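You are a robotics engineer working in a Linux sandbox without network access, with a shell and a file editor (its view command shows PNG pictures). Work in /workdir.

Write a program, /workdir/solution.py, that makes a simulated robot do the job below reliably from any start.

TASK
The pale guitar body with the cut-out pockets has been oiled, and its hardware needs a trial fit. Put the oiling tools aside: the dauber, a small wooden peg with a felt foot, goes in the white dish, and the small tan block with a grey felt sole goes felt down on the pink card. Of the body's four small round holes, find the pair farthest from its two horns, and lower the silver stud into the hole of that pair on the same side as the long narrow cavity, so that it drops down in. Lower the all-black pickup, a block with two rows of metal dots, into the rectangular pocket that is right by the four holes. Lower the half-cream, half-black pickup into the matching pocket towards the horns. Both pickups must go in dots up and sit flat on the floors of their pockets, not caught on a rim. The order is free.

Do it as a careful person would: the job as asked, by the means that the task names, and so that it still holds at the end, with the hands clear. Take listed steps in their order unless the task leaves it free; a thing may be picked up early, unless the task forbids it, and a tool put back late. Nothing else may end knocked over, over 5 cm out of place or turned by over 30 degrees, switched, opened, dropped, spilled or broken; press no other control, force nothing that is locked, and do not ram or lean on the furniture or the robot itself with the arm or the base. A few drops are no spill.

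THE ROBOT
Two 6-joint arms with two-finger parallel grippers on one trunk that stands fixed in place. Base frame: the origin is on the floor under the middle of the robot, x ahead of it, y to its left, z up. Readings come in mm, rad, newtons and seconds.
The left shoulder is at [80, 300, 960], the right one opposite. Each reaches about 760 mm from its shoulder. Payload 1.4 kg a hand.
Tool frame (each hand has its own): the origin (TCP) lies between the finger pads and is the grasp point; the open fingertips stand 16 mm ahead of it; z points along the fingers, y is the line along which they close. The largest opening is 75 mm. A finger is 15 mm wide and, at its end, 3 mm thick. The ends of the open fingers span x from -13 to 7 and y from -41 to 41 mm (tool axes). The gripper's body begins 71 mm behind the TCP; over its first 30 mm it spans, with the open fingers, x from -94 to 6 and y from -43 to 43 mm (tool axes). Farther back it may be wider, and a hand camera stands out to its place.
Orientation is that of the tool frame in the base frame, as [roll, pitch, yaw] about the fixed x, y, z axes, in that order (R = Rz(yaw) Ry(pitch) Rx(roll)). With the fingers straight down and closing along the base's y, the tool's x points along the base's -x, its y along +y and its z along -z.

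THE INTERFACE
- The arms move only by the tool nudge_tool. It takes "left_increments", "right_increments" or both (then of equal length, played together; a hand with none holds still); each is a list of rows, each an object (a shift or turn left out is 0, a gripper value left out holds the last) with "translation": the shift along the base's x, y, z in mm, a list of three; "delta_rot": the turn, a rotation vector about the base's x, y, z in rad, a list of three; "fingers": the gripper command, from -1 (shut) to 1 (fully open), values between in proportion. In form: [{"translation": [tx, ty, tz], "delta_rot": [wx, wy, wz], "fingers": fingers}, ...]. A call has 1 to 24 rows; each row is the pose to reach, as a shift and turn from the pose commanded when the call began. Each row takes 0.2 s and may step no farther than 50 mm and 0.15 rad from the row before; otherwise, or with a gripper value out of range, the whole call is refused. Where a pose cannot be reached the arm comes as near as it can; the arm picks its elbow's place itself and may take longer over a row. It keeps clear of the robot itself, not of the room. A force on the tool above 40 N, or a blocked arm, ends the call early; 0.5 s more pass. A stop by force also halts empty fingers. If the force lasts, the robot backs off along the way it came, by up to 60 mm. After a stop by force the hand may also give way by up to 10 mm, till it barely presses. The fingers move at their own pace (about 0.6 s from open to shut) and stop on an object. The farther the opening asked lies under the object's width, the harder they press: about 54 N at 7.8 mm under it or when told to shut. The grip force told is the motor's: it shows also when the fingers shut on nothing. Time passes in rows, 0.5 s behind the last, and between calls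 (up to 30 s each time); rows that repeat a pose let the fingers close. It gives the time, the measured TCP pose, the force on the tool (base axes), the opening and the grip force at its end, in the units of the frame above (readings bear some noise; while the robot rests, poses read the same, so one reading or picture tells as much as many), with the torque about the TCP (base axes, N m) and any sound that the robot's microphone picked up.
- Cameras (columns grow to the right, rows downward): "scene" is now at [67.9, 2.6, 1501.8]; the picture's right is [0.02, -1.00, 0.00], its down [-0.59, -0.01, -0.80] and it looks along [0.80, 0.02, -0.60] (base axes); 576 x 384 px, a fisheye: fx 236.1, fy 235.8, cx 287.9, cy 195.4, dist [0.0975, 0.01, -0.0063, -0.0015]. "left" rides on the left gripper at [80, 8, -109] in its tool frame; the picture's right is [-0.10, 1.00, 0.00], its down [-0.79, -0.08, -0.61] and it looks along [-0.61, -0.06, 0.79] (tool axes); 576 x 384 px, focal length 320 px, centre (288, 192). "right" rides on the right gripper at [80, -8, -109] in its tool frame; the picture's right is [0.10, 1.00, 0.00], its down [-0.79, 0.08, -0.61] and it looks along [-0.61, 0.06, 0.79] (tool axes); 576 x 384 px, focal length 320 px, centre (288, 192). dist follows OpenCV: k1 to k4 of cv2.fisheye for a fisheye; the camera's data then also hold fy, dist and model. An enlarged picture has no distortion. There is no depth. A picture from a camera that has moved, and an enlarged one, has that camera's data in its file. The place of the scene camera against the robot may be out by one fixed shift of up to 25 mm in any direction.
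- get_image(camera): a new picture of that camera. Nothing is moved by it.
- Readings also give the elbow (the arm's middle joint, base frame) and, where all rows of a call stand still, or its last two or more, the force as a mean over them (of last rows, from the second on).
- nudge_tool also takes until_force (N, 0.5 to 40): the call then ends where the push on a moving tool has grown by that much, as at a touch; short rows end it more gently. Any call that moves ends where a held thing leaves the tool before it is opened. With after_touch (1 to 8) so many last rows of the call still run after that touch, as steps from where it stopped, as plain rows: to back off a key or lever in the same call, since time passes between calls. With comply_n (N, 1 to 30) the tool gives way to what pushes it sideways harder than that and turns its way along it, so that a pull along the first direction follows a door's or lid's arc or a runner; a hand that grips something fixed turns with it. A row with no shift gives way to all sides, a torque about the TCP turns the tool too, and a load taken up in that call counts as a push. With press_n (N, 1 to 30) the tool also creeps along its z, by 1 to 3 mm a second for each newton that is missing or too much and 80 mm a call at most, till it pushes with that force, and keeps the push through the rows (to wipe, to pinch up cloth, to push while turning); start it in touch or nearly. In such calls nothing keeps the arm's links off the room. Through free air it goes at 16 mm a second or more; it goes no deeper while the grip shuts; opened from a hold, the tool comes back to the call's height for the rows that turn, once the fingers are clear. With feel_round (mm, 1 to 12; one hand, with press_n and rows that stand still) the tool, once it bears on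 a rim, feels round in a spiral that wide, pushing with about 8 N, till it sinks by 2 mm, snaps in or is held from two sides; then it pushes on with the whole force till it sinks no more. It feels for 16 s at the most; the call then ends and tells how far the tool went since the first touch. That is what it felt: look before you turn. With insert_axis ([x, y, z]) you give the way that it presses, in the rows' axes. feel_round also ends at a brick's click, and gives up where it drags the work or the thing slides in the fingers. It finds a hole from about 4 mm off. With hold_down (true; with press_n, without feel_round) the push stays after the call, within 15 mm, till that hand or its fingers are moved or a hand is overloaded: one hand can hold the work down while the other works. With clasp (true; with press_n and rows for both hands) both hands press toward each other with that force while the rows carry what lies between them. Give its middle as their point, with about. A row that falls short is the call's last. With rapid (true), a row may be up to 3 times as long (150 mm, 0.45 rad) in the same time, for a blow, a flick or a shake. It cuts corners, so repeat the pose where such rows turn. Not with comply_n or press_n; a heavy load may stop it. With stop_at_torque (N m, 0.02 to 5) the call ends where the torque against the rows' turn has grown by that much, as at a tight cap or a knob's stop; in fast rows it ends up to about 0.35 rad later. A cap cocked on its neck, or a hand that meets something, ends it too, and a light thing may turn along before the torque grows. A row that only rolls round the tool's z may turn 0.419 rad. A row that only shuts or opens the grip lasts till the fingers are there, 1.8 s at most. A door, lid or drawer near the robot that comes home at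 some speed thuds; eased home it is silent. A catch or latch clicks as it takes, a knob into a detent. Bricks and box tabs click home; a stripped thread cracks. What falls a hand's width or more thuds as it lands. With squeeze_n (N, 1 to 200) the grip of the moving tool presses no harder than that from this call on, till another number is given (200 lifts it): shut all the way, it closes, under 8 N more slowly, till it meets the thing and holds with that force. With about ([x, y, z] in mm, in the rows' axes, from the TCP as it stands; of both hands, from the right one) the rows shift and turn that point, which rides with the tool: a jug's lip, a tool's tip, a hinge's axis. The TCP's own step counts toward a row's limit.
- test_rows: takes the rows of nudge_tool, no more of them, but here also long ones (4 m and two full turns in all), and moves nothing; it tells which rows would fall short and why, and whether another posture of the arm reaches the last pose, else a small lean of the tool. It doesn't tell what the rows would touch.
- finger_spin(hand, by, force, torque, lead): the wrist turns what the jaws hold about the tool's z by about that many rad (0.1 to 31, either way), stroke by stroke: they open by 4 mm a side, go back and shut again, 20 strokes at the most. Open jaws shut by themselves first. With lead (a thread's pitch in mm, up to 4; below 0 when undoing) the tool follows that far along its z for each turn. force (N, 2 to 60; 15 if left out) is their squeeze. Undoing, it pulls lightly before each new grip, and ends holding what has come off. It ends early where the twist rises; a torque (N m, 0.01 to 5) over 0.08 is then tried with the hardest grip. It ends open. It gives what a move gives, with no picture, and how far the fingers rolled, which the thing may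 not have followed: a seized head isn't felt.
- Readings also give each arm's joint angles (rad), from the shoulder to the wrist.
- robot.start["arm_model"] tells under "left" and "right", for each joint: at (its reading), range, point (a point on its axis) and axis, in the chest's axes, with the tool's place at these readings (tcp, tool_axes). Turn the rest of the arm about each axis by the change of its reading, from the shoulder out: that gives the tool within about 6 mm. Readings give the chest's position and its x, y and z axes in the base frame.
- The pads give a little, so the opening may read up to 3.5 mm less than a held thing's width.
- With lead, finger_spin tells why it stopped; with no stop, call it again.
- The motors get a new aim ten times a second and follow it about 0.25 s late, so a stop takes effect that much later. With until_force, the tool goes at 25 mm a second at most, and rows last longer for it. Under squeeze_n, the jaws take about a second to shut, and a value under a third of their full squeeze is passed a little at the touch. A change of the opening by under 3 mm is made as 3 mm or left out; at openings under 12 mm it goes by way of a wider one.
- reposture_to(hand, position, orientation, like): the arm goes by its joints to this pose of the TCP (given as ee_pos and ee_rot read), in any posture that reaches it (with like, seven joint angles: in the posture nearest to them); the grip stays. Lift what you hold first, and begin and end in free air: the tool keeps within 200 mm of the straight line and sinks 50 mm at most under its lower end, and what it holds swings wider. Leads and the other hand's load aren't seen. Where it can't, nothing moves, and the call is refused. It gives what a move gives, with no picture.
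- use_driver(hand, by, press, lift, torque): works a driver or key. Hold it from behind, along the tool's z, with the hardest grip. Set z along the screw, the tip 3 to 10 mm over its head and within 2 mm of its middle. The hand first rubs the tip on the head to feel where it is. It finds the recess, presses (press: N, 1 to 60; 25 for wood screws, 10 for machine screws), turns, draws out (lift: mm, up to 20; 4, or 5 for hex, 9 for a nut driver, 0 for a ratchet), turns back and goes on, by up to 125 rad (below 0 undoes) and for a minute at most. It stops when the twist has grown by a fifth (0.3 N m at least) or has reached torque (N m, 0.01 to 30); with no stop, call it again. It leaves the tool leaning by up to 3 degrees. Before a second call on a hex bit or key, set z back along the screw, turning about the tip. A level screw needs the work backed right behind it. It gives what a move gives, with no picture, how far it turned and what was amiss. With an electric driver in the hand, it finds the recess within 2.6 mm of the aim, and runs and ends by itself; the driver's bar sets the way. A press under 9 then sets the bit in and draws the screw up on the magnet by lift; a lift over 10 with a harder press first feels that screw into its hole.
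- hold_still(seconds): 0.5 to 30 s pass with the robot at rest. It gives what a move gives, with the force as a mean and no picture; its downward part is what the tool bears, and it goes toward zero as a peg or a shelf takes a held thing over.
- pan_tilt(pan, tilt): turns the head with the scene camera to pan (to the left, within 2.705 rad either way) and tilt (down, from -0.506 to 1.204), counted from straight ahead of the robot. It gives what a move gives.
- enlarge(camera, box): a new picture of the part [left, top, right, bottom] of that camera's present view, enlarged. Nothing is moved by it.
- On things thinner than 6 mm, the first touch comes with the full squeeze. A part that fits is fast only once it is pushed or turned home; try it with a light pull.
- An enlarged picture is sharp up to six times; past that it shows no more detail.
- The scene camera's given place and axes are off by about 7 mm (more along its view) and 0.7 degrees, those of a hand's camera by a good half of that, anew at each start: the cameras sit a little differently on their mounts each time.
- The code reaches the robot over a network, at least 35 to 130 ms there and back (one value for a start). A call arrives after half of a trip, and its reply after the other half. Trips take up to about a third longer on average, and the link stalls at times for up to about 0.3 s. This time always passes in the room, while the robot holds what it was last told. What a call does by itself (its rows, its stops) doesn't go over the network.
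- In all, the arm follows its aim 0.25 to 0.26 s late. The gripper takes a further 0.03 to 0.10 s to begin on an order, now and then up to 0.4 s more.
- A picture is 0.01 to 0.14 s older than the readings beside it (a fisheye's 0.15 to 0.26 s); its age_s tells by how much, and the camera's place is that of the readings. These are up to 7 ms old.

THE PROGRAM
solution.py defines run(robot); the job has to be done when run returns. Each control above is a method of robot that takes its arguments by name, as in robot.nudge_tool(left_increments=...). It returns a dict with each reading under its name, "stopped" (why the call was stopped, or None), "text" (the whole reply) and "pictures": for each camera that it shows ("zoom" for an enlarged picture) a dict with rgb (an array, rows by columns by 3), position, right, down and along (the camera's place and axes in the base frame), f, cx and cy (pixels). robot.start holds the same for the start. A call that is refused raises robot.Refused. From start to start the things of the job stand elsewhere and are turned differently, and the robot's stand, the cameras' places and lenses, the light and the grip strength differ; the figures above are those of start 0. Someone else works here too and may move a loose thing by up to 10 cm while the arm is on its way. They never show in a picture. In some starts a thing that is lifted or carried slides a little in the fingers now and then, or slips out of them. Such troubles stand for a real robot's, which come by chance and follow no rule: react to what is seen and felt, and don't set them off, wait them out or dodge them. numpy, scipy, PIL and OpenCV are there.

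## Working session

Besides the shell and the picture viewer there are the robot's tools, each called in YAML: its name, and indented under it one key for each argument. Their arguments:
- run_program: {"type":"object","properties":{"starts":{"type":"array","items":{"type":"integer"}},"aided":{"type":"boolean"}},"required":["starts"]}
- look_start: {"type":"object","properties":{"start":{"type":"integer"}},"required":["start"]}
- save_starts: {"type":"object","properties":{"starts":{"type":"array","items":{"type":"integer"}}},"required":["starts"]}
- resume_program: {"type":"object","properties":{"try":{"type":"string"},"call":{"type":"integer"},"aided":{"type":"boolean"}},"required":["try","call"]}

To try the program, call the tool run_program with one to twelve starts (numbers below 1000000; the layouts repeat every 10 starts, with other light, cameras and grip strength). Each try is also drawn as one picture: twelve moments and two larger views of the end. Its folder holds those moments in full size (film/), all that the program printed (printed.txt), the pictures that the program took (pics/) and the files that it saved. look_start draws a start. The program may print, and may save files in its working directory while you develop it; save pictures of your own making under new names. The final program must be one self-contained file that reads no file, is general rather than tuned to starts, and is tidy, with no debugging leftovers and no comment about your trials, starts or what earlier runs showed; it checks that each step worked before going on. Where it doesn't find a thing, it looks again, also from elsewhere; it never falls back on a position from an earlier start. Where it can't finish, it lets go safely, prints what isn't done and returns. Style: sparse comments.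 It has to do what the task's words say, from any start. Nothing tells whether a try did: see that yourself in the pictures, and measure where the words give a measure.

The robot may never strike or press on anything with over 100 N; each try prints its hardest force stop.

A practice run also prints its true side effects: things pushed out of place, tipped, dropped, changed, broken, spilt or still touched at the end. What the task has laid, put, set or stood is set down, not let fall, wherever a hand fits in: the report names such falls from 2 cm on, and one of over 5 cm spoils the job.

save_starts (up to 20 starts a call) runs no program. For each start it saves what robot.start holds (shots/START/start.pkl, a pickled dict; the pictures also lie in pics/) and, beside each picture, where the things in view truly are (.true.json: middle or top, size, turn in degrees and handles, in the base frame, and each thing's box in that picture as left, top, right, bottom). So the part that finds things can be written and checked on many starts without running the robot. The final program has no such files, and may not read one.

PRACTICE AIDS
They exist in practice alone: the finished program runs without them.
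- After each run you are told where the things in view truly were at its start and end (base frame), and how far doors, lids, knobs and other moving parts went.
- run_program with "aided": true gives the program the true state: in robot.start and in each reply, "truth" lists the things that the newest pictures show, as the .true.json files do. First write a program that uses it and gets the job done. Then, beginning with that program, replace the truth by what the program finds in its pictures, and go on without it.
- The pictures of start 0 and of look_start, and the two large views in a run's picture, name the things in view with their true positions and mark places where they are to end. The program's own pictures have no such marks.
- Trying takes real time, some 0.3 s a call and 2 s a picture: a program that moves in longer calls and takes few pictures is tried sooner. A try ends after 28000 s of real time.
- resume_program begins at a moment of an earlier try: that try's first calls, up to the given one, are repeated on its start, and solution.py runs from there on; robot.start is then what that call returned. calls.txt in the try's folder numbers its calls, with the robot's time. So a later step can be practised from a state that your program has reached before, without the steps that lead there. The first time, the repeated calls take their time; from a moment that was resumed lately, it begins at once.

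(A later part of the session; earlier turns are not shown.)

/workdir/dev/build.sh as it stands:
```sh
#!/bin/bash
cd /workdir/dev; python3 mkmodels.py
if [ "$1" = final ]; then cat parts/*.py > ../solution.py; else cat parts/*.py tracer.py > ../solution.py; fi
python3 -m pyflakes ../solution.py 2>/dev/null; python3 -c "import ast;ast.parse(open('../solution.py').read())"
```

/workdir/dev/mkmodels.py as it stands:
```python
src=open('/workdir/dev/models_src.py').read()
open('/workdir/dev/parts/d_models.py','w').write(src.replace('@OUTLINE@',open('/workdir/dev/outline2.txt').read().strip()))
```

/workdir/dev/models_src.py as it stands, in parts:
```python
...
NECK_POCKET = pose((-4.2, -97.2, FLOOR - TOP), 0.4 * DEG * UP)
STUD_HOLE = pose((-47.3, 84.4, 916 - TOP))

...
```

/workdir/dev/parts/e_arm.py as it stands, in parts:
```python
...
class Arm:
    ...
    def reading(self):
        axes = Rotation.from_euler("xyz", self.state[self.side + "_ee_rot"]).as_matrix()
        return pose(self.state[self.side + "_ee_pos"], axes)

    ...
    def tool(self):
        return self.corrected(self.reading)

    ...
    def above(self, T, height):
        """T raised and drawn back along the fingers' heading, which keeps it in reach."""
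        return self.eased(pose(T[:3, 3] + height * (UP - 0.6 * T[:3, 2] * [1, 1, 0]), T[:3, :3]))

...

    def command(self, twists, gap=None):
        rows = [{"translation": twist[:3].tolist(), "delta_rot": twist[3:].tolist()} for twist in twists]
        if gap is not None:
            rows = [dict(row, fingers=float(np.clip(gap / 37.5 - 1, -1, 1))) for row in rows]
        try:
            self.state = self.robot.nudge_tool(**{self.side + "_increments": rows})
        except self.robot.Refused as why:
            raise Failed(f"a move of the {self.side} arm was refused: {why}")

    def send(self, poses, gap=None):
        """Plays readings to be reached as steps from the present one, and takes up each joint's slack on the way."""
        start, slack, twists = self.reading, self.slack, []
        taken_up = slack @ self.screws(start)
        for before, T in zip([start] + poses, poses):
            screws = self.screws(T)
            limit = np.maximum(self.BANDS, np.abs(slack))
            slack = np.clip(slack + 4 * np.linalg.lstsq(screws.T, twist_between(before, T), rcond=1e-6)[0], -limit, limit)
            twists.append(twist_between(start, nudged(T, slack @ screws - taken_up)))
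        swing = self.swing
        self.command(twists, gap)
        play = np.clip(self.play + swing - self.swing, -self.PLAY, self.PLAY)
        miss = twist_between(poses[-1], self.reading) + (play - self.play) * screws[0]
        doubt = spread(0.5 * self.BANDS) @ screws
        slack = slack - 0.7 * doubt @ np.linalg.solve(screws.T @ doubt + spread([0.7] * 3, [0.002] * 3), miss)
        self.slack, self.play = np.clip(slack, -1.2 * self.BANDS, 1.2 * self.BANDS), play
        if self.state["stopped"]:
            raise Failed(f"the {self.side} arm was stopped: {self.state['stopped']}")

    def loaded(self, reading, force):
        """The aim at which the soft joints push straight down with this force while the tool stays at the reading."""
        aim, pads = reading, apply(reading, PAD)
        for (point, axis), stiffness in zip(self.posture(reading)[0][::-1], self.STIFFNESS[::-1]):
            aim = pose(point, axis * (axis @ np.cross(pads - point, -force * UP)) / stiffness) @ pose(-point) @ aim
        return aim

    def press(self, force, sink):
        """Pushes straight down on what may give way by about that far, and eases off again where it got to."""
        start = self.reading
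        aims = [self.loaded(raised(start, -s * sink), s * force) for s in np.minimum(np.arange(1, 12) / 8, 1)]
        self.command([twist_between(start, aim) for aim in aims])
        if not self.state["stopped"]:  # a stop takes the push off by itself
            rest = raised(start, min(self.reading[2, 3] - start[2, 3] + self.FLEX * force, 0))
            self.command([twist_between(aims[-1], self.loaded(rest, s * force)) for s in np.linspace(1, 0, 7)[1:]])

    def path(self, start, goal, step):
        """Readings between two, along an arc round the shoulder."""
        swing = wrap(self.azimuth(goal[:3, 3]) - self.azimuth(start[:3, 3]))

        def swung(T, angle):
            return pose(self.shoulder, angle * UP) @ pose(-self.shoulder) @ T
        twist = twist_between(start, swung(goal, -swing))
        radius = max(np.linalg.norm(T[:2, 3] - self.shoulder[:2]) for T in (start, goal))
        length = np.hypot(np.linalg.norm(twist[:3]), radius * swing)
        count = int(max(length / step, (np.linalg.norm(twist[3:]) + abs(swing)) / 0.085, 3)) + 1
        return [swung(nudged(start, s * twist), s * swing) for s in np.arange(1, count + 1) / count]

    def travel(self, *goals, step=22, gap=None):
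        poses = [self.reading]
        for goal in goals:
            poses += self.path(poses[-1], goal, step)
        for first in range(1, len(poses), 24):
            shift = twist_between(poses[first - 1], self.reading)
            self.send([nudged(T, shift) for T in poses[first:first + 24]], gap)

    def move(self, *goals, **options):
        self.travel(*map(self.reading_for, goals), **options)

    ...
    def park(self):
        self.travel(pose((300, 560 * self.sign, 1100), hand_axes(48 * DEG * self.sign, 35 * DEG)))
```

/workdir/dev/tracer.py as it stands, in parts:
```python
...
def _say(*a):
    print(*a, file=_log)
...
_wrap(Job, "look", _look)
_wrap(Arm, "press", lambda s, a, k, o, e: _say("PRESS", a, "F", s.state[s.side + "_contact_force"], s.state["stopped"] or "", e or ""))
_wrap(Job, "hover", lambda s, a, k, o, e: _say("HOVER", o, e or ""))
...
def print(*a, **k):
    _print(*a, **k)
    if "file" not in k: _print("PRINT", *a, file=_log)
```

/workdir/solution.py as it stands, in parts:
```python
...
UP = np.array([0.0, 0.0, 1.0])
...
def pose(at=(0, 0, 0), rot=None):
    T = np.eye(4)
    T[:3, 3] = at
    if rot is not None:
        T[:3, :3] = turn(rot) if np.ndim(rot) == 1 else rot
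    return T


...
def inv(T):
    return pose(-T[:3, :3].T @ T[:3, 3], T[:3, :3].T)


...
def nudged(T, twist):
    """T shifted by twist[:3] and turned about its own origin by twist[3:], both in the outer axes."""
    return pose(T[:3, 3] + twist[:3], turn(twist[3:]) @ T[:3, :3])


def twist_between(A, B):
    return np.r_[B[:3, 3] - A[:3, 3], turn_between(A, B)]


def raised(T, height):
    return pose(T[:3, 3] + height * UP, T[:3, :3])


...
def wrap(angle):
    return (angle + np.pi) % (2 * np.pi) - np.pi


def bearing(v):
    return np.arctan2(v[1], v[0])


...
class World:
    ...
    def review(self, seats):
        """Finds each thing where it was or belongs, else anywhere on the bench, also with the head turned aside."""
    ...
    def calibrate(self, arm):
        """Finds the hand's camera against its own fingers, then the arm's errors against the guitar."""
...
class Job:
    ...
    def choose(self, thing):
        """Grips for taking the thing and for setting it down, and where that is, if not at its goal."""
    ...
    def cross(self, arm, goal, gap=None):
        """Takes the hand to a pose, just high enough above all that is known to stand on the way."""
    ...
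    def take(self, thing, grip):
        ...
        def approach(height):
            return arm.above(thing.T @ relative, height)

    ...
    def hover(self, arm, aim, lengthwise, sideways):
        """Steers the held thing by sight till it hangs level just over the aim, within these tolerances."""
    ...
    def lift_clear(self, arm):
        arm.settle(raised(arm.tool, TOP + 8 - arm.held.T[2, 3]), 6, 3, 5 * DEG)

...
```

```bash
cd /workdir; for s in 20 23 26 28; do echo == $s; grep -B1 "^PRESS\|^HOVER\|^choose\|^seated\|^start_stud\|^press_home" runs/034_start$s/trace.txt | grep -v "^inspect\|^    send\|^--\|  guitar" | cut -c1-170 > /tmp/a; grep -A3 "^PRESS" runs/034_start$s/trace.txt >/dev/null; python3 - <<EOF
L=[l.rstrip() for l in open('runs/034_start$s/trace.txt') if not l.startswith((' ','inspect','survey'))]
for i,l in enumerate(L):
    if l.startswith('LOOK') and not (L[i-1].startswith('PRESS') or L[i+1].startswith('HOVER')): continue
    if l.startswith(('HOVER True','take ok','put ok','calib')): continue
    print(l[:150].replace('np.float64',''))
EOF
done
```

```text
== 20
choose stud ('right', '0.2 0.3', '[ -27.7 -193.6   -5.2] head 3.2 tilt 47.5 roll 0.0', '[-52.6  81.3  36.8] head 30.5 tilt 47.5 roll 0.0', False)
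LOOK stud along 0.96 across 0.24 over 1.88 rot [-0.2 -0.1 -0.4] elev 20 slide [-0.3 -0.1  0.1  0.7 -1.  -0.7]
PRESS (8, 3) F [-3.7, -2.9, 0.0]
LOOK stud along 5.26 across -1.18 over 0.32 rot [ 0.2 -0.6 -0.3] elev 20 slide [-0.3 -0.1  0.1  0.7 -1.  -0.8]
LOOK stud along -0.78 across 0.24 over 4.71 rot [ 0.2 -0.3 -0.1] elev 20 slide [-0.2 -0.   0.1  0.7 -1.3 -0.8]
PRESS (8, 3) F [-4.5, -2.8, -1.5]
LOOK stud along 0.37 across 0.59 over 0.52 rot [ 0.1 -0.1 -0.1] elev 20 slide [-0.1 -0.1 -0.1  0.7 -0.9 -0.8]
LOOK stud along 0.30 across -0.30 over 0.37 rot [-0.1  0.4 -0.1] elev 21 slide [-0.1 -0.1 -0.2  0.7 -0.7 -0.8]
PRESS (8, 3) F [4.0, 2.9, 3.3]
LOOK stud along 4.08 across -0.03 over 1.05 rot [ 0.1 -0.4 -0.1] elev 20 slide [-0.2 -0.1 -0.   0.7 -0.9 -0.8]
LOOK stud along 0.87 across -0.97 over 2.03 rot [-0.3 -0.1 -0.2] elev 20 slide [-0.2 -0.1 -0.   0.7 -0.9 -0.7]
HOVER False
PRESS (8, 3) F [8.7, 3.6, 2.7]
LOOK stud along -0.05 across -0.58 over 0.78 rot [-0.1 -0.3 -0.2] elev 20 slide [ 0.2 -0.1 -0.6  0.7 -0.7 -0.8]
LOOK stud along -0.79 across -0.34 over 3.13 rot [-0.2  0.1 -0.1] elev 20 slide [-0.2 -0.  -0.   0.7 -0.9 -0.7]
PRESS (8, 3) F [-0.9, -2.1, 0.2]
LOOK stud along -2.47 across -0.35 over 3.68 rot [-0.1  0.  -0.5] elev 20 slide [-0.1 -0.1 -0.1  0.7 -0.9 -0.7]
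LOOK stud along -0.73 across 0.01 over -0.09 rot [-0.2 -0.1 -0.4] elev 20 slide [ 0.1 -0.1 -0.4  0.7 -0.6 -0.8]
PRESS (8, 3) F [-4.3, -4.1, -1.8]
LOOK stud along -1.94 across 0.51 over 0.92 rot [-0.3  0.2 -0.4] elev 20 slide [ 0.3 -0.1 -0.7  0.7 -0.4 -0.8]
LOOK stud along 0.72 across 0.27 over 0.86 rot [-0.2  0.2 -0.4] elev 20 slide [-0.1 -0.1 -0.2  0.6 -0.5 -0.7]
PRESS (8, 3) F [-7.7, -4.3, -3.3]
LOOK stud along -1.80 across -0.83 over 0.67 rot [-0.2  0.4 -0.1] elev 20 slide [ 0.2 -0.1 -0.6  0.7  0.2 -0.8]
LOOK stud along -1.57 across -0.37 over 2.97 rot [-0.4  0.3 -0.2] elev 20 slide [ 0.  -0.1 -0.3  0.7  0.1 -0.8]
HOVER False
PRESS (8, 3) F [-9.2, -7.0, -3.9]
LOOK stud along 2.15 across 1.10 over 0.92 rot [-0.2  0.2 -0.4] elev 19 slide [-0.  -0.1 -0.3  0.6  0.3 -0.8]
LOOK stud along -0.05 across -0.01 over 0.79 rot [-0.3  0.2  0.2] elev 20 slide [-0.  -0.1 -0.3  0.6  0.3 -0.7]
PRESS (8, 3) F [-7.7, -5.0, -2.8]
LOOK stud along -3.53 across -0.88 over 0.88 rot [-0.5  0.4  0.1] elev 19 slide [ 0.2 -0.1 -0.5  0.6  0.8 -0.7]
start_stud the stud does not go into its hole
put the stud does not go into its hole
PRINT the stud does not go into its hole
set_down ok
put_back ok
choose stud ('right', '0.2 0.2', '[ -26.8 -192.9   -5.4] head 3.3 tilt 50.0 roll 0.0', '[-52.7  81.2  36.6] head 30.5 tilt 50.0 roll 0.0', False)
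LOOK stud along -0.04 across 0.22 over 0.92 rot [-0.2  0.5 -0.5] elev 18 slide [ 1.5 -0.1 -1.1  0.5  1.1 -0.7]
PRESS (8, 3) F [6.3, 2.8, 4.3]
LOOK stud along 1.15 across 0.03 over -2.05 rot [-0.2  0.3 -0.7] elev 18 slide [ 1.1 -0.1 -0.6  0.5  0.8 -0.6]
PRESS (11, 4) F [0.1, 0.2, 1.0] stopped in row 11 (right hand): the arm was blocked; the commanded pose is now the measured one
LOOK stud along 1.46 across -0.01 over -12.96 rot [-1.   1.3 -0.7] elev 19 slide [ 0.7  0.   0.   0.5  1.1 -0.7]
start_stud ok
choose stud ('left', '0.1 0.0', '[-51.7  88.   30.3] head -29.3 tilt 45.0 roll 0.0', None, False)
PRESS (10, 6) F [-6.2, 3.2, 0.5]
LOOK stud along 0.09 across 1.20 over -2.95 rot [ 0.7 -1.2  0. ] elev 25 slide [-0.   0.   0.5 -0.5 -0.5  0.5]
PRESS (12, 6) F [-5.5, 3.1, -0.5]
LOOK stud along 0.17 across -0.09 over -4.77 rot [-0.2  0.   0.2] elev 26 slide [ 0.   0.   0.5 -0.4 -0.7  0.4]
PRESS (12, (5.3139450277456035)) F [-8.3, 4.7, -0.2]
LOOK stud along 0.30 across -0.27 over -4.66 rot [-0.3  0.2  0.2] elev 26 slide [-0.1  0.   0.6 -0.2 -1.   0.1]
seated stud #176 share 0.96 hits 637 moved(cam) [-0.1  0.6  0.1] [-0.  0. -0.] [-45.5  84.3 -24.4] yaw 26.1 lean 0.6
press_home ok
PRINT True
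== 23
choose stud ('right', '0.4 3.1', '[ -27.9 -194.3   -6. ] head 10.6 tilt 55.0 roll -0.0', '[-52.7  80.6  36. ] head 35.3 tilt 55.0 roll 0.0', False)
LOOK stud along -0.39 across 0.40 over 0.20 rot [-0.4  1.   0.1] elev 13 slide [-0.  -0.1 -0.8 -0.3  0.2  0.4]
PRESS (8, 3) F [-8.9, -6.2, -1.4]
LOOK stud along 2.47 across 0.23 over 0.03 rot [-0.1  0.8 -0.5] elev 13 slide [-0.1 -0.  -0.7 -0.3  0.2  0.5]
LOOK stud along 0.04 across 0.22 over 2.11 rot [-0.2  0.3  0.2] elev 13 slide [-0.  -0.  -0.9 -0.3  0.2  0.5]
PRESS (8, 3) F [1.0, 0.9, 1.4]
LOOK stud along 2.23 across 0.32 over -0.10 rot [0.  0.  0.3] elev 12 slide [ 0.1 -0.  -1.1 -0.4  0.3  0.6]
LOOK stud along -0.90 across -0.03 over 0.39 rot [0.  0.1 0.4] elev 13 slide [ 0.4 -0.1 -1.7 -0.4  0.2  0.6]
PRESS (8, 3) F [-5.1, -3.6, -0.4]
LOOK stud along 2.43 across 0.37 over -0.10 rot [0.3 0.3 0.3] elev 12 slide [ 0.1 -0.  -1.  -0.4  0.3  0.6]
LOOK stud along 0.50 across 0.27 over 0.35 rot [0.1 0.3 0.4] elev 12 slide [ 0.1 -0.  -1.  -0.4  0.4  0.6]
PRESS (8, 3) F [-2.2, -1.4, -0.8]
LOOK stud along 2.03 across -0.56 over -6.46 rot [-0.1  0.3  0.7] elev 13 slide [-0.3  0.  -0.6 -0.4  0.2  0.5]
start_stud ok
choose stud ('left', '0.1 0.0', '[-51.   87.3  37.1] head -22.0 tilt 42.5 roll -0.0', None, False)
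PRESS (10, 6) F [-5.4, 2.9, -0.2]
LOOK stud along 0.31 across -0.03 over -3.80 rot [-1.1  0.7 -0.2] elev 28 slide [-0.6  0.  -0.4  0.9  0.3 -0.9]
PRESS (12, 6) F [-3.8, 0.9, 0.1]
LOOK stud along 0.08 across 0.22 over -4.92 rot [ 0.2 -0.2 -0.1] elev 28 slide [-0.6  0.  -0.4  0.7  0.2 -0.7]
PRESS (12, 6) F [2.7, -1.3, 1.8]
LOOK stud along -0.14 across -0.46 over -2.97 rot [ 0.5 -0.2  0. ] elev 28 slide [-0.6 -0.  -0.5  0.5 -0.1 -0.5]
PRESS (13, 6) F [-0.9, -0.8, 0.8]
LOOK stud along -0.68 across 0.38 over -6.98 rot [ 0.2 -0.4 -0. ] elev 28 slide [-0.5 -0.  -0.8  0.1 -0.3 -0.1]
PRESS (13, (0.8674873255786224)) F [2.1, -1.9, 3.8]
LOOK stud along 0.20 across -0.30 over -0.13 rot [ 0.1  0.1 -0.1] elev 28 slide [-0.4 -0.  -1.1  0.1 -0.4 -0.1]
seated stud #74 share 0.96 hits 548 moved(cam) [-1.8  0.9 -0.5] [-0.  -0.2  0. ] [-46.7  84.7 -25.3] yaw 23.9 lean 0.4
press_home ok
PRINT True
== 26
choose stud ('right', '0.1 0.2', '[ -27.6 -193.3   -4.7] head 0.5 tilt 42.5 roll -0.0', '[-52.4  81.6  37.3] head 29.0 tilt 42.5 roll -0.0', False)
LOOK stud along 0.61 across 0.30 over 3.24 rot [-0.1  0.3  0.2] elev 25 slide [-0.  -0.  -0.8 -0.4  0.5  0.3]
PRESS (8, 3) F [-5.8, -1.3, -2.5]
LOOK stud along 2.51 across -1.36 over 0.14 rot [-0.1  0.4  0.6] elev 25 slide [-0.  -0.  -0.8 -0.4  0.7  0.3]
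LOOK stud along 0.24 across -0.12 over 2.26 rot [-0.4  0.5 -0.3] elev 25 slide [-0.  -0.  -0.8 -0.4  0.8  0.3]
PRESS (8, 3) F [0.6, 0.5, -0.1]
LOOK stud along 2.05 across 0.45 over 0.52 rot [-0.6  0.5 -0.5] elev 25 slide [-0.1 -0.  -0.7 -0.4  0.8  0.3]
LOOK stud along -0.08 across -0.24 over 1.94 rot [-0.6  0.3 -0.4] elev 25 slide [-0.  -0.  -0.8 -0.4  0.8  0.3]
PRESS (8, 3) F [-7.8, -5.4, -3.5]
LOOK stud along 0.15 across -0.39 over -5.44 rot [-0.8  0.3 -0.6] elev 25 slide [-0.  -0.  -0.8 -0.4  0.7  0.2]
start_stud ok
choose stud ('right', '0.1 0.0', '[-51.4  82.3  38.1] head 29.0 tilt 42.5 roll -0.0', None, False)
PRESS (10, 6) F [-3.2, -2.9, 0.0]
LOOK stud along 1.92 across -0.23 over -13.76 rot [ 0.5 -0.3 -0.1] elev 27 slide [-0.8  0.  -0.2 -0.4 -0.8  0.3]
PRESS (12, 6) F [-8.3, -4.3, -0.5]
LOOK stud along -0.63 across 0.42 over -6.56 rot [ 0.   0.4 -0.1] elev 27 slide [-0.8 -0.  -0.3 -0.5 -0.5  0.5]
seated stud #73 share 0.83 hits 316 moved(cam) [-0.2  0.8 -0.2] [-0.1 -0.   0. ] [-47.2  84.9 -24.1] yaw 27.4 lean 0.3
press_home ok
PRINT True
== 28
choose stud ('right', '0.2 0.2', '[ -27.5 -194.3   -5.2] head 10.1 tilt 47.5 roll 0.0', '[-52.2  80.6  36.8] head 37.7 tilt 47.5 roll 0.0', False)
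LOOK stud along 1.16 across -0.18 over 3.82 rot [ 0.3 -0.3 -0.3] elev 20 slide [-0.8  0.1 -0.2 -0.9  0.3  1.1]
PRESS (8, 3) F [2.8, 2.6, 1.8]
LOOK stud along 0.40 across -0.37 over -10.37 rot [-0.7  0.6 -0.3] elev 20 slide [-0.8  0.1 -0.4 -0.8  0.9  0.9]
start_stud ok
choose stud ('left', '0.0 0.0', '[-50.5  87.2  34.3] head -26.6 tilt 30.0 roll 0.0', None, False)
PRESS (10, 6) F [-1.9, 0.9, 0.9]
LOOK stud along 0.88 across 0.36 over -14.44 rot [-0.  -0.6 -0.5] elev 37 slide [ 0.3  0.1  0.1  0.1 -0.7 -0.1]
PRESS (12, (1.1938342276006324)) F [-1.4, 0.3, -0.1]
LOOK stud along -0.27 across -0.17 over -0.78 rot [ 0.3 -0.1 -0.1] elev 37 slide [ 0.4  0.  -0.  -0.1 -0.6  0.1]
seated stud #42 share 0.97 hits 577 moved(cam) [ 0.3  1.2 -0.1] [-0.  0.  0.] [-46.7  85.  -25. ] yaw 25.8 lean 0.4
press_home ok
PRINT True
```

```bash
cd /workdir/dev; python3 - <<'EOF'
p='parts/e_arm.py';s=open(p).read()
old=s[s.index("    def send(self"):s.index("        swing = self.swing")]
new='''    def aims(self, poses):
        """What to command for these readings so that each joint's slack is taken up on the way, and the slack then."""
        slack, aims = self.slack, []
        taken_up = slack @ self.screws(self.reading)
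        for before, T in zip([self.reading] + poses, poses):
            screws = self.screws(T)
            limit = np.maximum(self.BANDS, np.abs(slack))
            slack = np.clip(slack + 4 * np.linalg.lstsq(screws.T, twist_between(before, T), rcond=1e-6)[0], -limit, limit)
            aims.append(nudged(T, slack @ screws - taken_up))
        return aims, slack

    def send(self, poses, gap=None):
        """Goes through these readings in one call, and learns from where it ends how much slack is taken up."""
        aims, slack = self.aims(poses)
        screws = self.screws(poses[-1])
'''
s=s.replace(old,new).replace("        self.command(twists, gap)\n","        self.command(self.reading, aims, gap)\n")
s=s.replace('''    def command(self, twists, gap=None):
''','''    def command(self, start, aims, gap=None):
        twists = [twist_between(start, aim) for aim in aims]
''')
old=s[s.index("    def press(self"):s.index("    def path(self")]
new='''    def press(self, force, sink, approach=()):
        """Pushes straight down on what may give way by about that far, and eases off again where it got to.

        The approach, pairs of a reading and a force, is played first.
        """
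        start, light = approach[-1] if approach else (self.reading, 0)
        ramp = np.minimum(np.arange(1, 12) / 8, 1)
        poses, forces = zip(*approach, *((raised(start, -s * sink), light + s * (force - light)) for s in ramp))
        aims, self.slack = self.aims(list(poses))
        lead = twist_between(poses[-1], aims[-1])
        aims = [self.reading, *map(self.loaded, aims, forces)]
        for first in range(1, len(aims), 24):
            self.command(aims[first - 1], aims[first:first + 24])
            if self.state["stopped"]:  # a stop takes the push off by itself
                self.slack = np.zeros(6)
                return
        rest = nudged(raised(start, min(self.reading[2, 3] - start[2, 3] + self.FLEX * force, 0)), lead)
        self.command(aims[-1], [self.loaded(rest, s * force) for s in np.linspace(1, 0, 7)[1:]])

'''
s=s.replace(old,new)
open(p,'w').write(s)
s=open('models_src.py').read().replace("STUD_HOLE = pose((-47.3, 84.4,","STUD_HOLE = pose((-47.0, 84.4,");open('models_src.py','w').write(s)
s=open('tracer.py').read().replace('_say("PRESS", a,','_say("PRESS", np.round(a[:2], 1),');open('tracer.py','w').write(s)
EOF
cat > exp16.py <<'EOF'
def run(robot):
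    job=Job(robot);world=job.world
    for arm in job.arms:
        arm.travel(pose(arm.reading[:3, 3] + [-15, 0, 110], arm.reading[:3, :3]));arm.park()
    thing=job.stud
    for _ in range(3):
        world.review(job.seats)
        pick,place,spot=job.choose(thing);arm=pick.arm
        if not arm.calibrated: world.calibrate(arm)
        try: job.take(thing,pick);break
        except Failed: arm.move(arm.above(arm.tool,60));arm.park()
    goal=job.goal(thing);goal=goal@pose(rot=wrap(bearing((place.tool @ arm.hold)[:, 0]) - bearing(goal[:, 0]))*UP)
    mouth=raised(goal,26)
    job.cross(arm,arm.above(mouth@inv(arm.hold),18))
    left=arm.tool[:3,1];ahead=np.cross(left,UP)
    variants={'A':(1.0,2.5),'B':(2.0,4.0),'C':(1.0,4.0),'D':(2.0,6.0)}
    res={k:[] for k in variants}
    for aside in (0.9,-0.9,0,1.4,-1.4):
      for name,(F,A) in variants.items():
        job.hover(arm,pose(-2.5*ahead+aside*left)@mouth,1.5,0.7)
        m=thing.T[:3,3]-mouth[:3,3]
        low=raised(arm.reading,-m[2]-1.5)
        way=[(nudged(arm.reading,s*twist_between(arm.reading,low)),0) for s in (.33,.67,1,1)]+[(low,F/2),(low,F)]
        N=40
        for k in range(1,N+1):
            way.append((pose(ahead*6.5*k/N+left*A*np.sin(k*np.pi/2 - np.pi/4)*1.414*(k<N))@low,F))
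        arm.press(8,3,way)
        sunk=job.sunk(arm,mouth);e=thing.T[:3,3]-mouth[:3,3]
        _say('TRIAL',name,aside,'from %.1f %.1f %.1f to %.1f %.1f sunk %.1f'%(m@ahead,m@left,m[2],e@ahead,e@left,sunk))
        res[name].append(int(sunk>1.8))
        if sunk>1.8:
            for f in (6,9,11):
                s=arm.reading;up=arm.loaded(raised(s,sunk*.5),-f*min(1,sunk/8))
                arm.travel(raised(s,min(sunk,6)+4),step=4)
                sunk=job.sunk(arm,mouth)
                if sunk<-1: break
                for _ in range(6):
                    arm.travel(raised(arm.reading,8),step=4)
                    if arm.reading[2,3]-s[2,3]>sunk+7: break
                sunk=job.sunk(arm,mouth)
                if sunk<-1: break
        job.lift_clear(arm)
    print(res)
EOF
./build.sh; cat exp16.py >> ../solution.py
```

```text
(no output)
```

run_program:
  starts: [20,23]

```text
start 20: the program ran to its end; ended at 644 s after 521 calls; force stops 0; side effects: stud is still touched; picture: runs/035_start20/film.png
truly, at the start (base frame, mm): lower tailpiece hole top [572.0, 28.0, 916.0], turned -15.0 degrees; felt oil dauber middle [614.0, -163.0, 943.0], turned -90.0 degrees; white oil dish middle [670.0, -356.0, 918.0], turned 178.0 degrees; felt waxing block middle [580.0, 140.0, 958.0], turned -90.0 degrees; build card middle [491.0, 444.0, 901.0], turned -108.0 degrees; black pickup middle [562.0, 267.0, 910.0], turned 22.0 degrees; bridge pickup pocket top [613.0, -55.0, 924.0], turned -90.0 degrees; cream striped pickup middle [510.0, -270.0, 910.0], turned -90.0 degrees; neck pickup pocket top [614.0, -153.0, 924.0], turned -90.0 degrees; tool drawer middle [650.0, 370.0, 740.0], slid to 0.0 (shut 0.0, open 360.0); hardware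 drawer middle [650.0, -410.0, 740.0], slid to 0.0 (shut 0.0, open 360.0); drilled stud holder middle [755.0, -400.0, 911.0], turned -108.0 degrees; guitar body middle [619.0, -56.0, 921.0], turned -90.0 degrees; clamp drawer middle [650.0, -20.0, 740.0], slid to 0.0 (shut 0.0, open 360.0)
truly, at the end (base frame, mm): bridge stud middle [577.0, 29.0, 969.0], turned -71.0 degrees; lower tailpiece hole top [572.0, 28.0, 916.0], turned -15.0 degrees; white oil dish middle [670.0, -356.0, 918.0], turned 178.0 degrees; felt waxing block middle [580.0, 140.0, 958.0], turned -90.0 degrees; build card middle [491.0, 444.0, 901.0], turned -108.0 degrees; black pickup middle [562.0, 267.0, 910.0], turned 22.0 degrees; bridge pickup pocket top [613.0, -55.0, 924.0], turned -90.0 degrees; guitar body middle [619.0, -56.0, 921.0], turned -90.0 degrees; clamp drawer middle [650.0, -20.0, 740.0], slid to 0.0 (shut 0.0, open 360.0); wax tin lid middle [842.0, -92.0, 920.0], turned -62.0 degrees; black pickup bobbin middle [930.0, 130.0, 906.0], turned -55.0 degrees; rough heel block middle [937.0, -72.0, 917.0], turned 70.0 degrees; rough maple caul middle [917.0, -180.0, 911.0], turned 115.0 degrees; winder switch middle [974.0, -12.0, 930.0], turned to -14.0 degrees (shut -14.0, open 14.0); counter zero key middle [980.0, 21.0, 928.0], slid to -0.0 (shut 0.0, open 2.0); sanding block middle [858.0, -267.0, 915.0], turned -10.0 degrees
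truly, parts that move: tool drawer slides from 0 (shut) to 360 (open) mm: 0 at the start, 0 to 0 on the way, 0 at the end; hardware drawer slides from 0 (shut) to 360 (open) mm: 0 at the start, 0 to 0 on the way, 0 at the end; clamp drawer slides from 0 (shut) to 360 (open) mm: 0 at the start, 0 to 0 on the way, 0 at the end; winder switch turns from -14 (shut) to 14 (open) degrees: -14 at the start, -14 to -14 on the way, -14 at the end; counter zero key slides from 0 (shut) to 2 (open) mm: -0 at the start, -0 to -0 on the way, -0 at the end
{'A': [1, 0, 0, 0, 0], 'B': [0, 1, 1, 0, 0], 'C': [0, 0, 1, 0, 1], 'D': [0, 0, 1, 0, 0]}

start 23: the program crashed; ended at 64 s after 42 calls; force stops 0; side effects: stud is still touched; picture: runs/035_start23/film.png
truly, at the start (base frame, mm): bridge stud middle [600.0, -200.0, 918.0], turned -90.0 degrees; lower tailpiece hole top [572.0, 78.0, 916.0], turned -15.0 degrees; felt oil dauber middle [614.0, -113.0, 943.0], turned -90.0 degrees; white oil dish middle [636.0, -332.0, 918.0], turned 49.0 degrees; felt waxing block middle [580.0, 190.0, 958.0], turned -90.0 degrees; build card middle [488.0, 367.0, 901.0], turned -72.0 degrees; bridge pickup pocket top [613.0, -5.0, 924.0], turned -90.0 degrees; cream striped pickup middle [510.0, -220.0, 910.0], turned -90.0 degrees; neck pickup pocket top [614.0, -103.0, 924.0], turned -90.0 degrees; hardware drawer middle [650.0, -360.0, 740.0], slid to 0.0 (shut 0.0, open 360.0); tool drawer middle [650.0, 420.0, 740.0], slid to 0.0 (shut 0.0, open 360.0); guitar body middle [619.0, -6.0, 921.0], turned -90.0 degrees; drilled stud holder middle [755.0, -350.0, 911.0], turned -108.0 degrees; clamp drawer middle [650.0, 30.0, 740.0], slid to 0.0 (shut 0.0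, open 360.0)
truly, at the end (base frame, mm): bridge stud middle [572.0, 85.0, 984.0], turned -72.0 degrees; lower tailpiece hole top [572.0, 78.0, 916.0], turned -15.0 degrees; white oil dish middle [636.0, -332.0, 918.0], turned 49.0 degrees; felt waxing block middle [580.0, 190.0, 958.0], turned -90.0 degrees; build card middle [488.0, 367.0, 901.0], turned -72.0 degrees; black pickup middle [597.0, 404.0, 910.0], turned 96.0 degrees; bridge pickup pocket top [613.0, -5.0, 924.0], turned -90.0 degrees; guitar body middle [619.0, -6.0, 921.0], turned -90.0 degrees; clamp drawer middle [650.0, 30.0, 740.0], slid to 0.0 (shut 0.0, open 360.0); wax tin lid middle [842.0, -42.0, 920.0], turned -62.0 degrees; wood paring middle [795.0, 344.0, 901.0], turned -20.0 degrees; cream pickup bobbin middle [942.0, 95.0, 906.0], turned -102.0 degrees; black pickup bobbin middle [930.0, 180.0, 906.0], turned -55.0 degrees; rough heel block middle [937.0, -22.0, 917.0], turned 70.0 degrees; winder switch middle [974.0, 38.0, 930.0], turned to -14.0 degrees (shut -14.0, open 14.0); lid middle [935.0, 275.0, 1023.0], turned -125.0 degrees
truly, parts that move: hardware drawer slides from 0 (shut) to 360 (open) mm: 0 at the start, 0 to 0 on the way, 0 at the end; tool drawer slides from 0 (shut) to 360 (open) mm: 0 at the start, 0 to 0 on the way, 0 at the end; clamp drawer slides from 0 (shut) to 360 (open) mm: 0 at the start, 0 to 0 on the way, 0 at the end; winder switch turns from -14 (shut) to 14 (open) degrees: -14 at the start, -14 to -14 on the way, -14 at the end
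Traceback (most recent call last):
  File "solution.py", line 1451, in run
    job.hover(arm,pose(-2.5*ahead+aside*left)@mouth,1.5,0.7)
    ~~~~~~~~~^^^^^^^^^^^^^^^^^^^^^^^^^^^^^^^^^^^^^^^^^^^^^^^
  File "solution.py", line 1387, in g
    out = f(self, *a, **k); return out
  File "solution.py", line 1160, in hover
    self.sunk(arm, aim)
    ~~~~~~~~~^^^^^^^^^^
  File "solution.py", line 1387, in g
    out = f(self, *a, **k); return out
  File "solution.py", line 1154, in sunk
    raise Failed("the guitar body is not where it was")
<run_path>.Failed: the guitar body is not where it was
```

```bash
cd /workdir; ls; ls dev dev/parts; wc -l dev/parts/*.py; cat dev/build.sh; ls runs | tail -20
```

```text
dev
m.png
m0.png
m1.png
m2.png
pics
runs
shots
solution.py
start0
dev:
__pycache__
ba0.pkl
ba1.pkl
ba2.pkl
ba_guitar.py
ba_guitar2.py
build.sh
cams.pkl
ex.py
exp1.py
exp10.py
exp11.py
exp12.py
exp13.py
exp14.py
exp15.py
exp16.py
exp2.py
exp3.py
exp4.py
exp5.py
exp6.py
exp7.py
exp8.py
exp9.py
expc.py
eyes.pkl
finger_ba.py
fr1.py
fr2.py
fr3.py
fr4.pkl
fr4.py
fr5.py
fr6.py
kin0.py
last_solution.py
lib.py
mkmodels.py
models_src.py
mont.py
norm_guitar.py
outline.txt
outline2.txt
parts
parts_old_1
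parts_old_2
plot.py
t1.py
t10.py
t2.py
t3.py
t4.py
t5.py
t6.py
t7.py
t8.py
t9.py
tracer.py
truth.pkl
vis0.py

dev/parts:
a_geom.py
c_vision.py
d_models.py
e_arm.py
f_world.py
g_job.py
  124 dev/parts/a_geom.py
  185 dev/parts/c_vision.py
  124 dev/parts/d_models.py
  255 dev/parts/e_arm.py
  288 dev/parts/f_world.py
  363 dev/parts/g_job.py
 1339 total
#!/bin/bash
cd /workdir/dev; python3 mkmodels.py
if [ "$1" = final ]; then cat parts/*.py > ../solution.py; else cat parts/*.py tracer.py > ../solution.py; fi
python3 -m pyflakes ../solution.py 2>/dev/null; python3 -c "import ast;ast.parse(open('../solution.py').read())"
022_start23
023_start21
023_start23
024_start21
025_start21
026_start21
027_start21
028_start21
029_start21
030_start21
031_start21
032_start21
033_start21
033_start23
034_start20
034_start23
034_start26
034_start28
035_start20
035_start23
```

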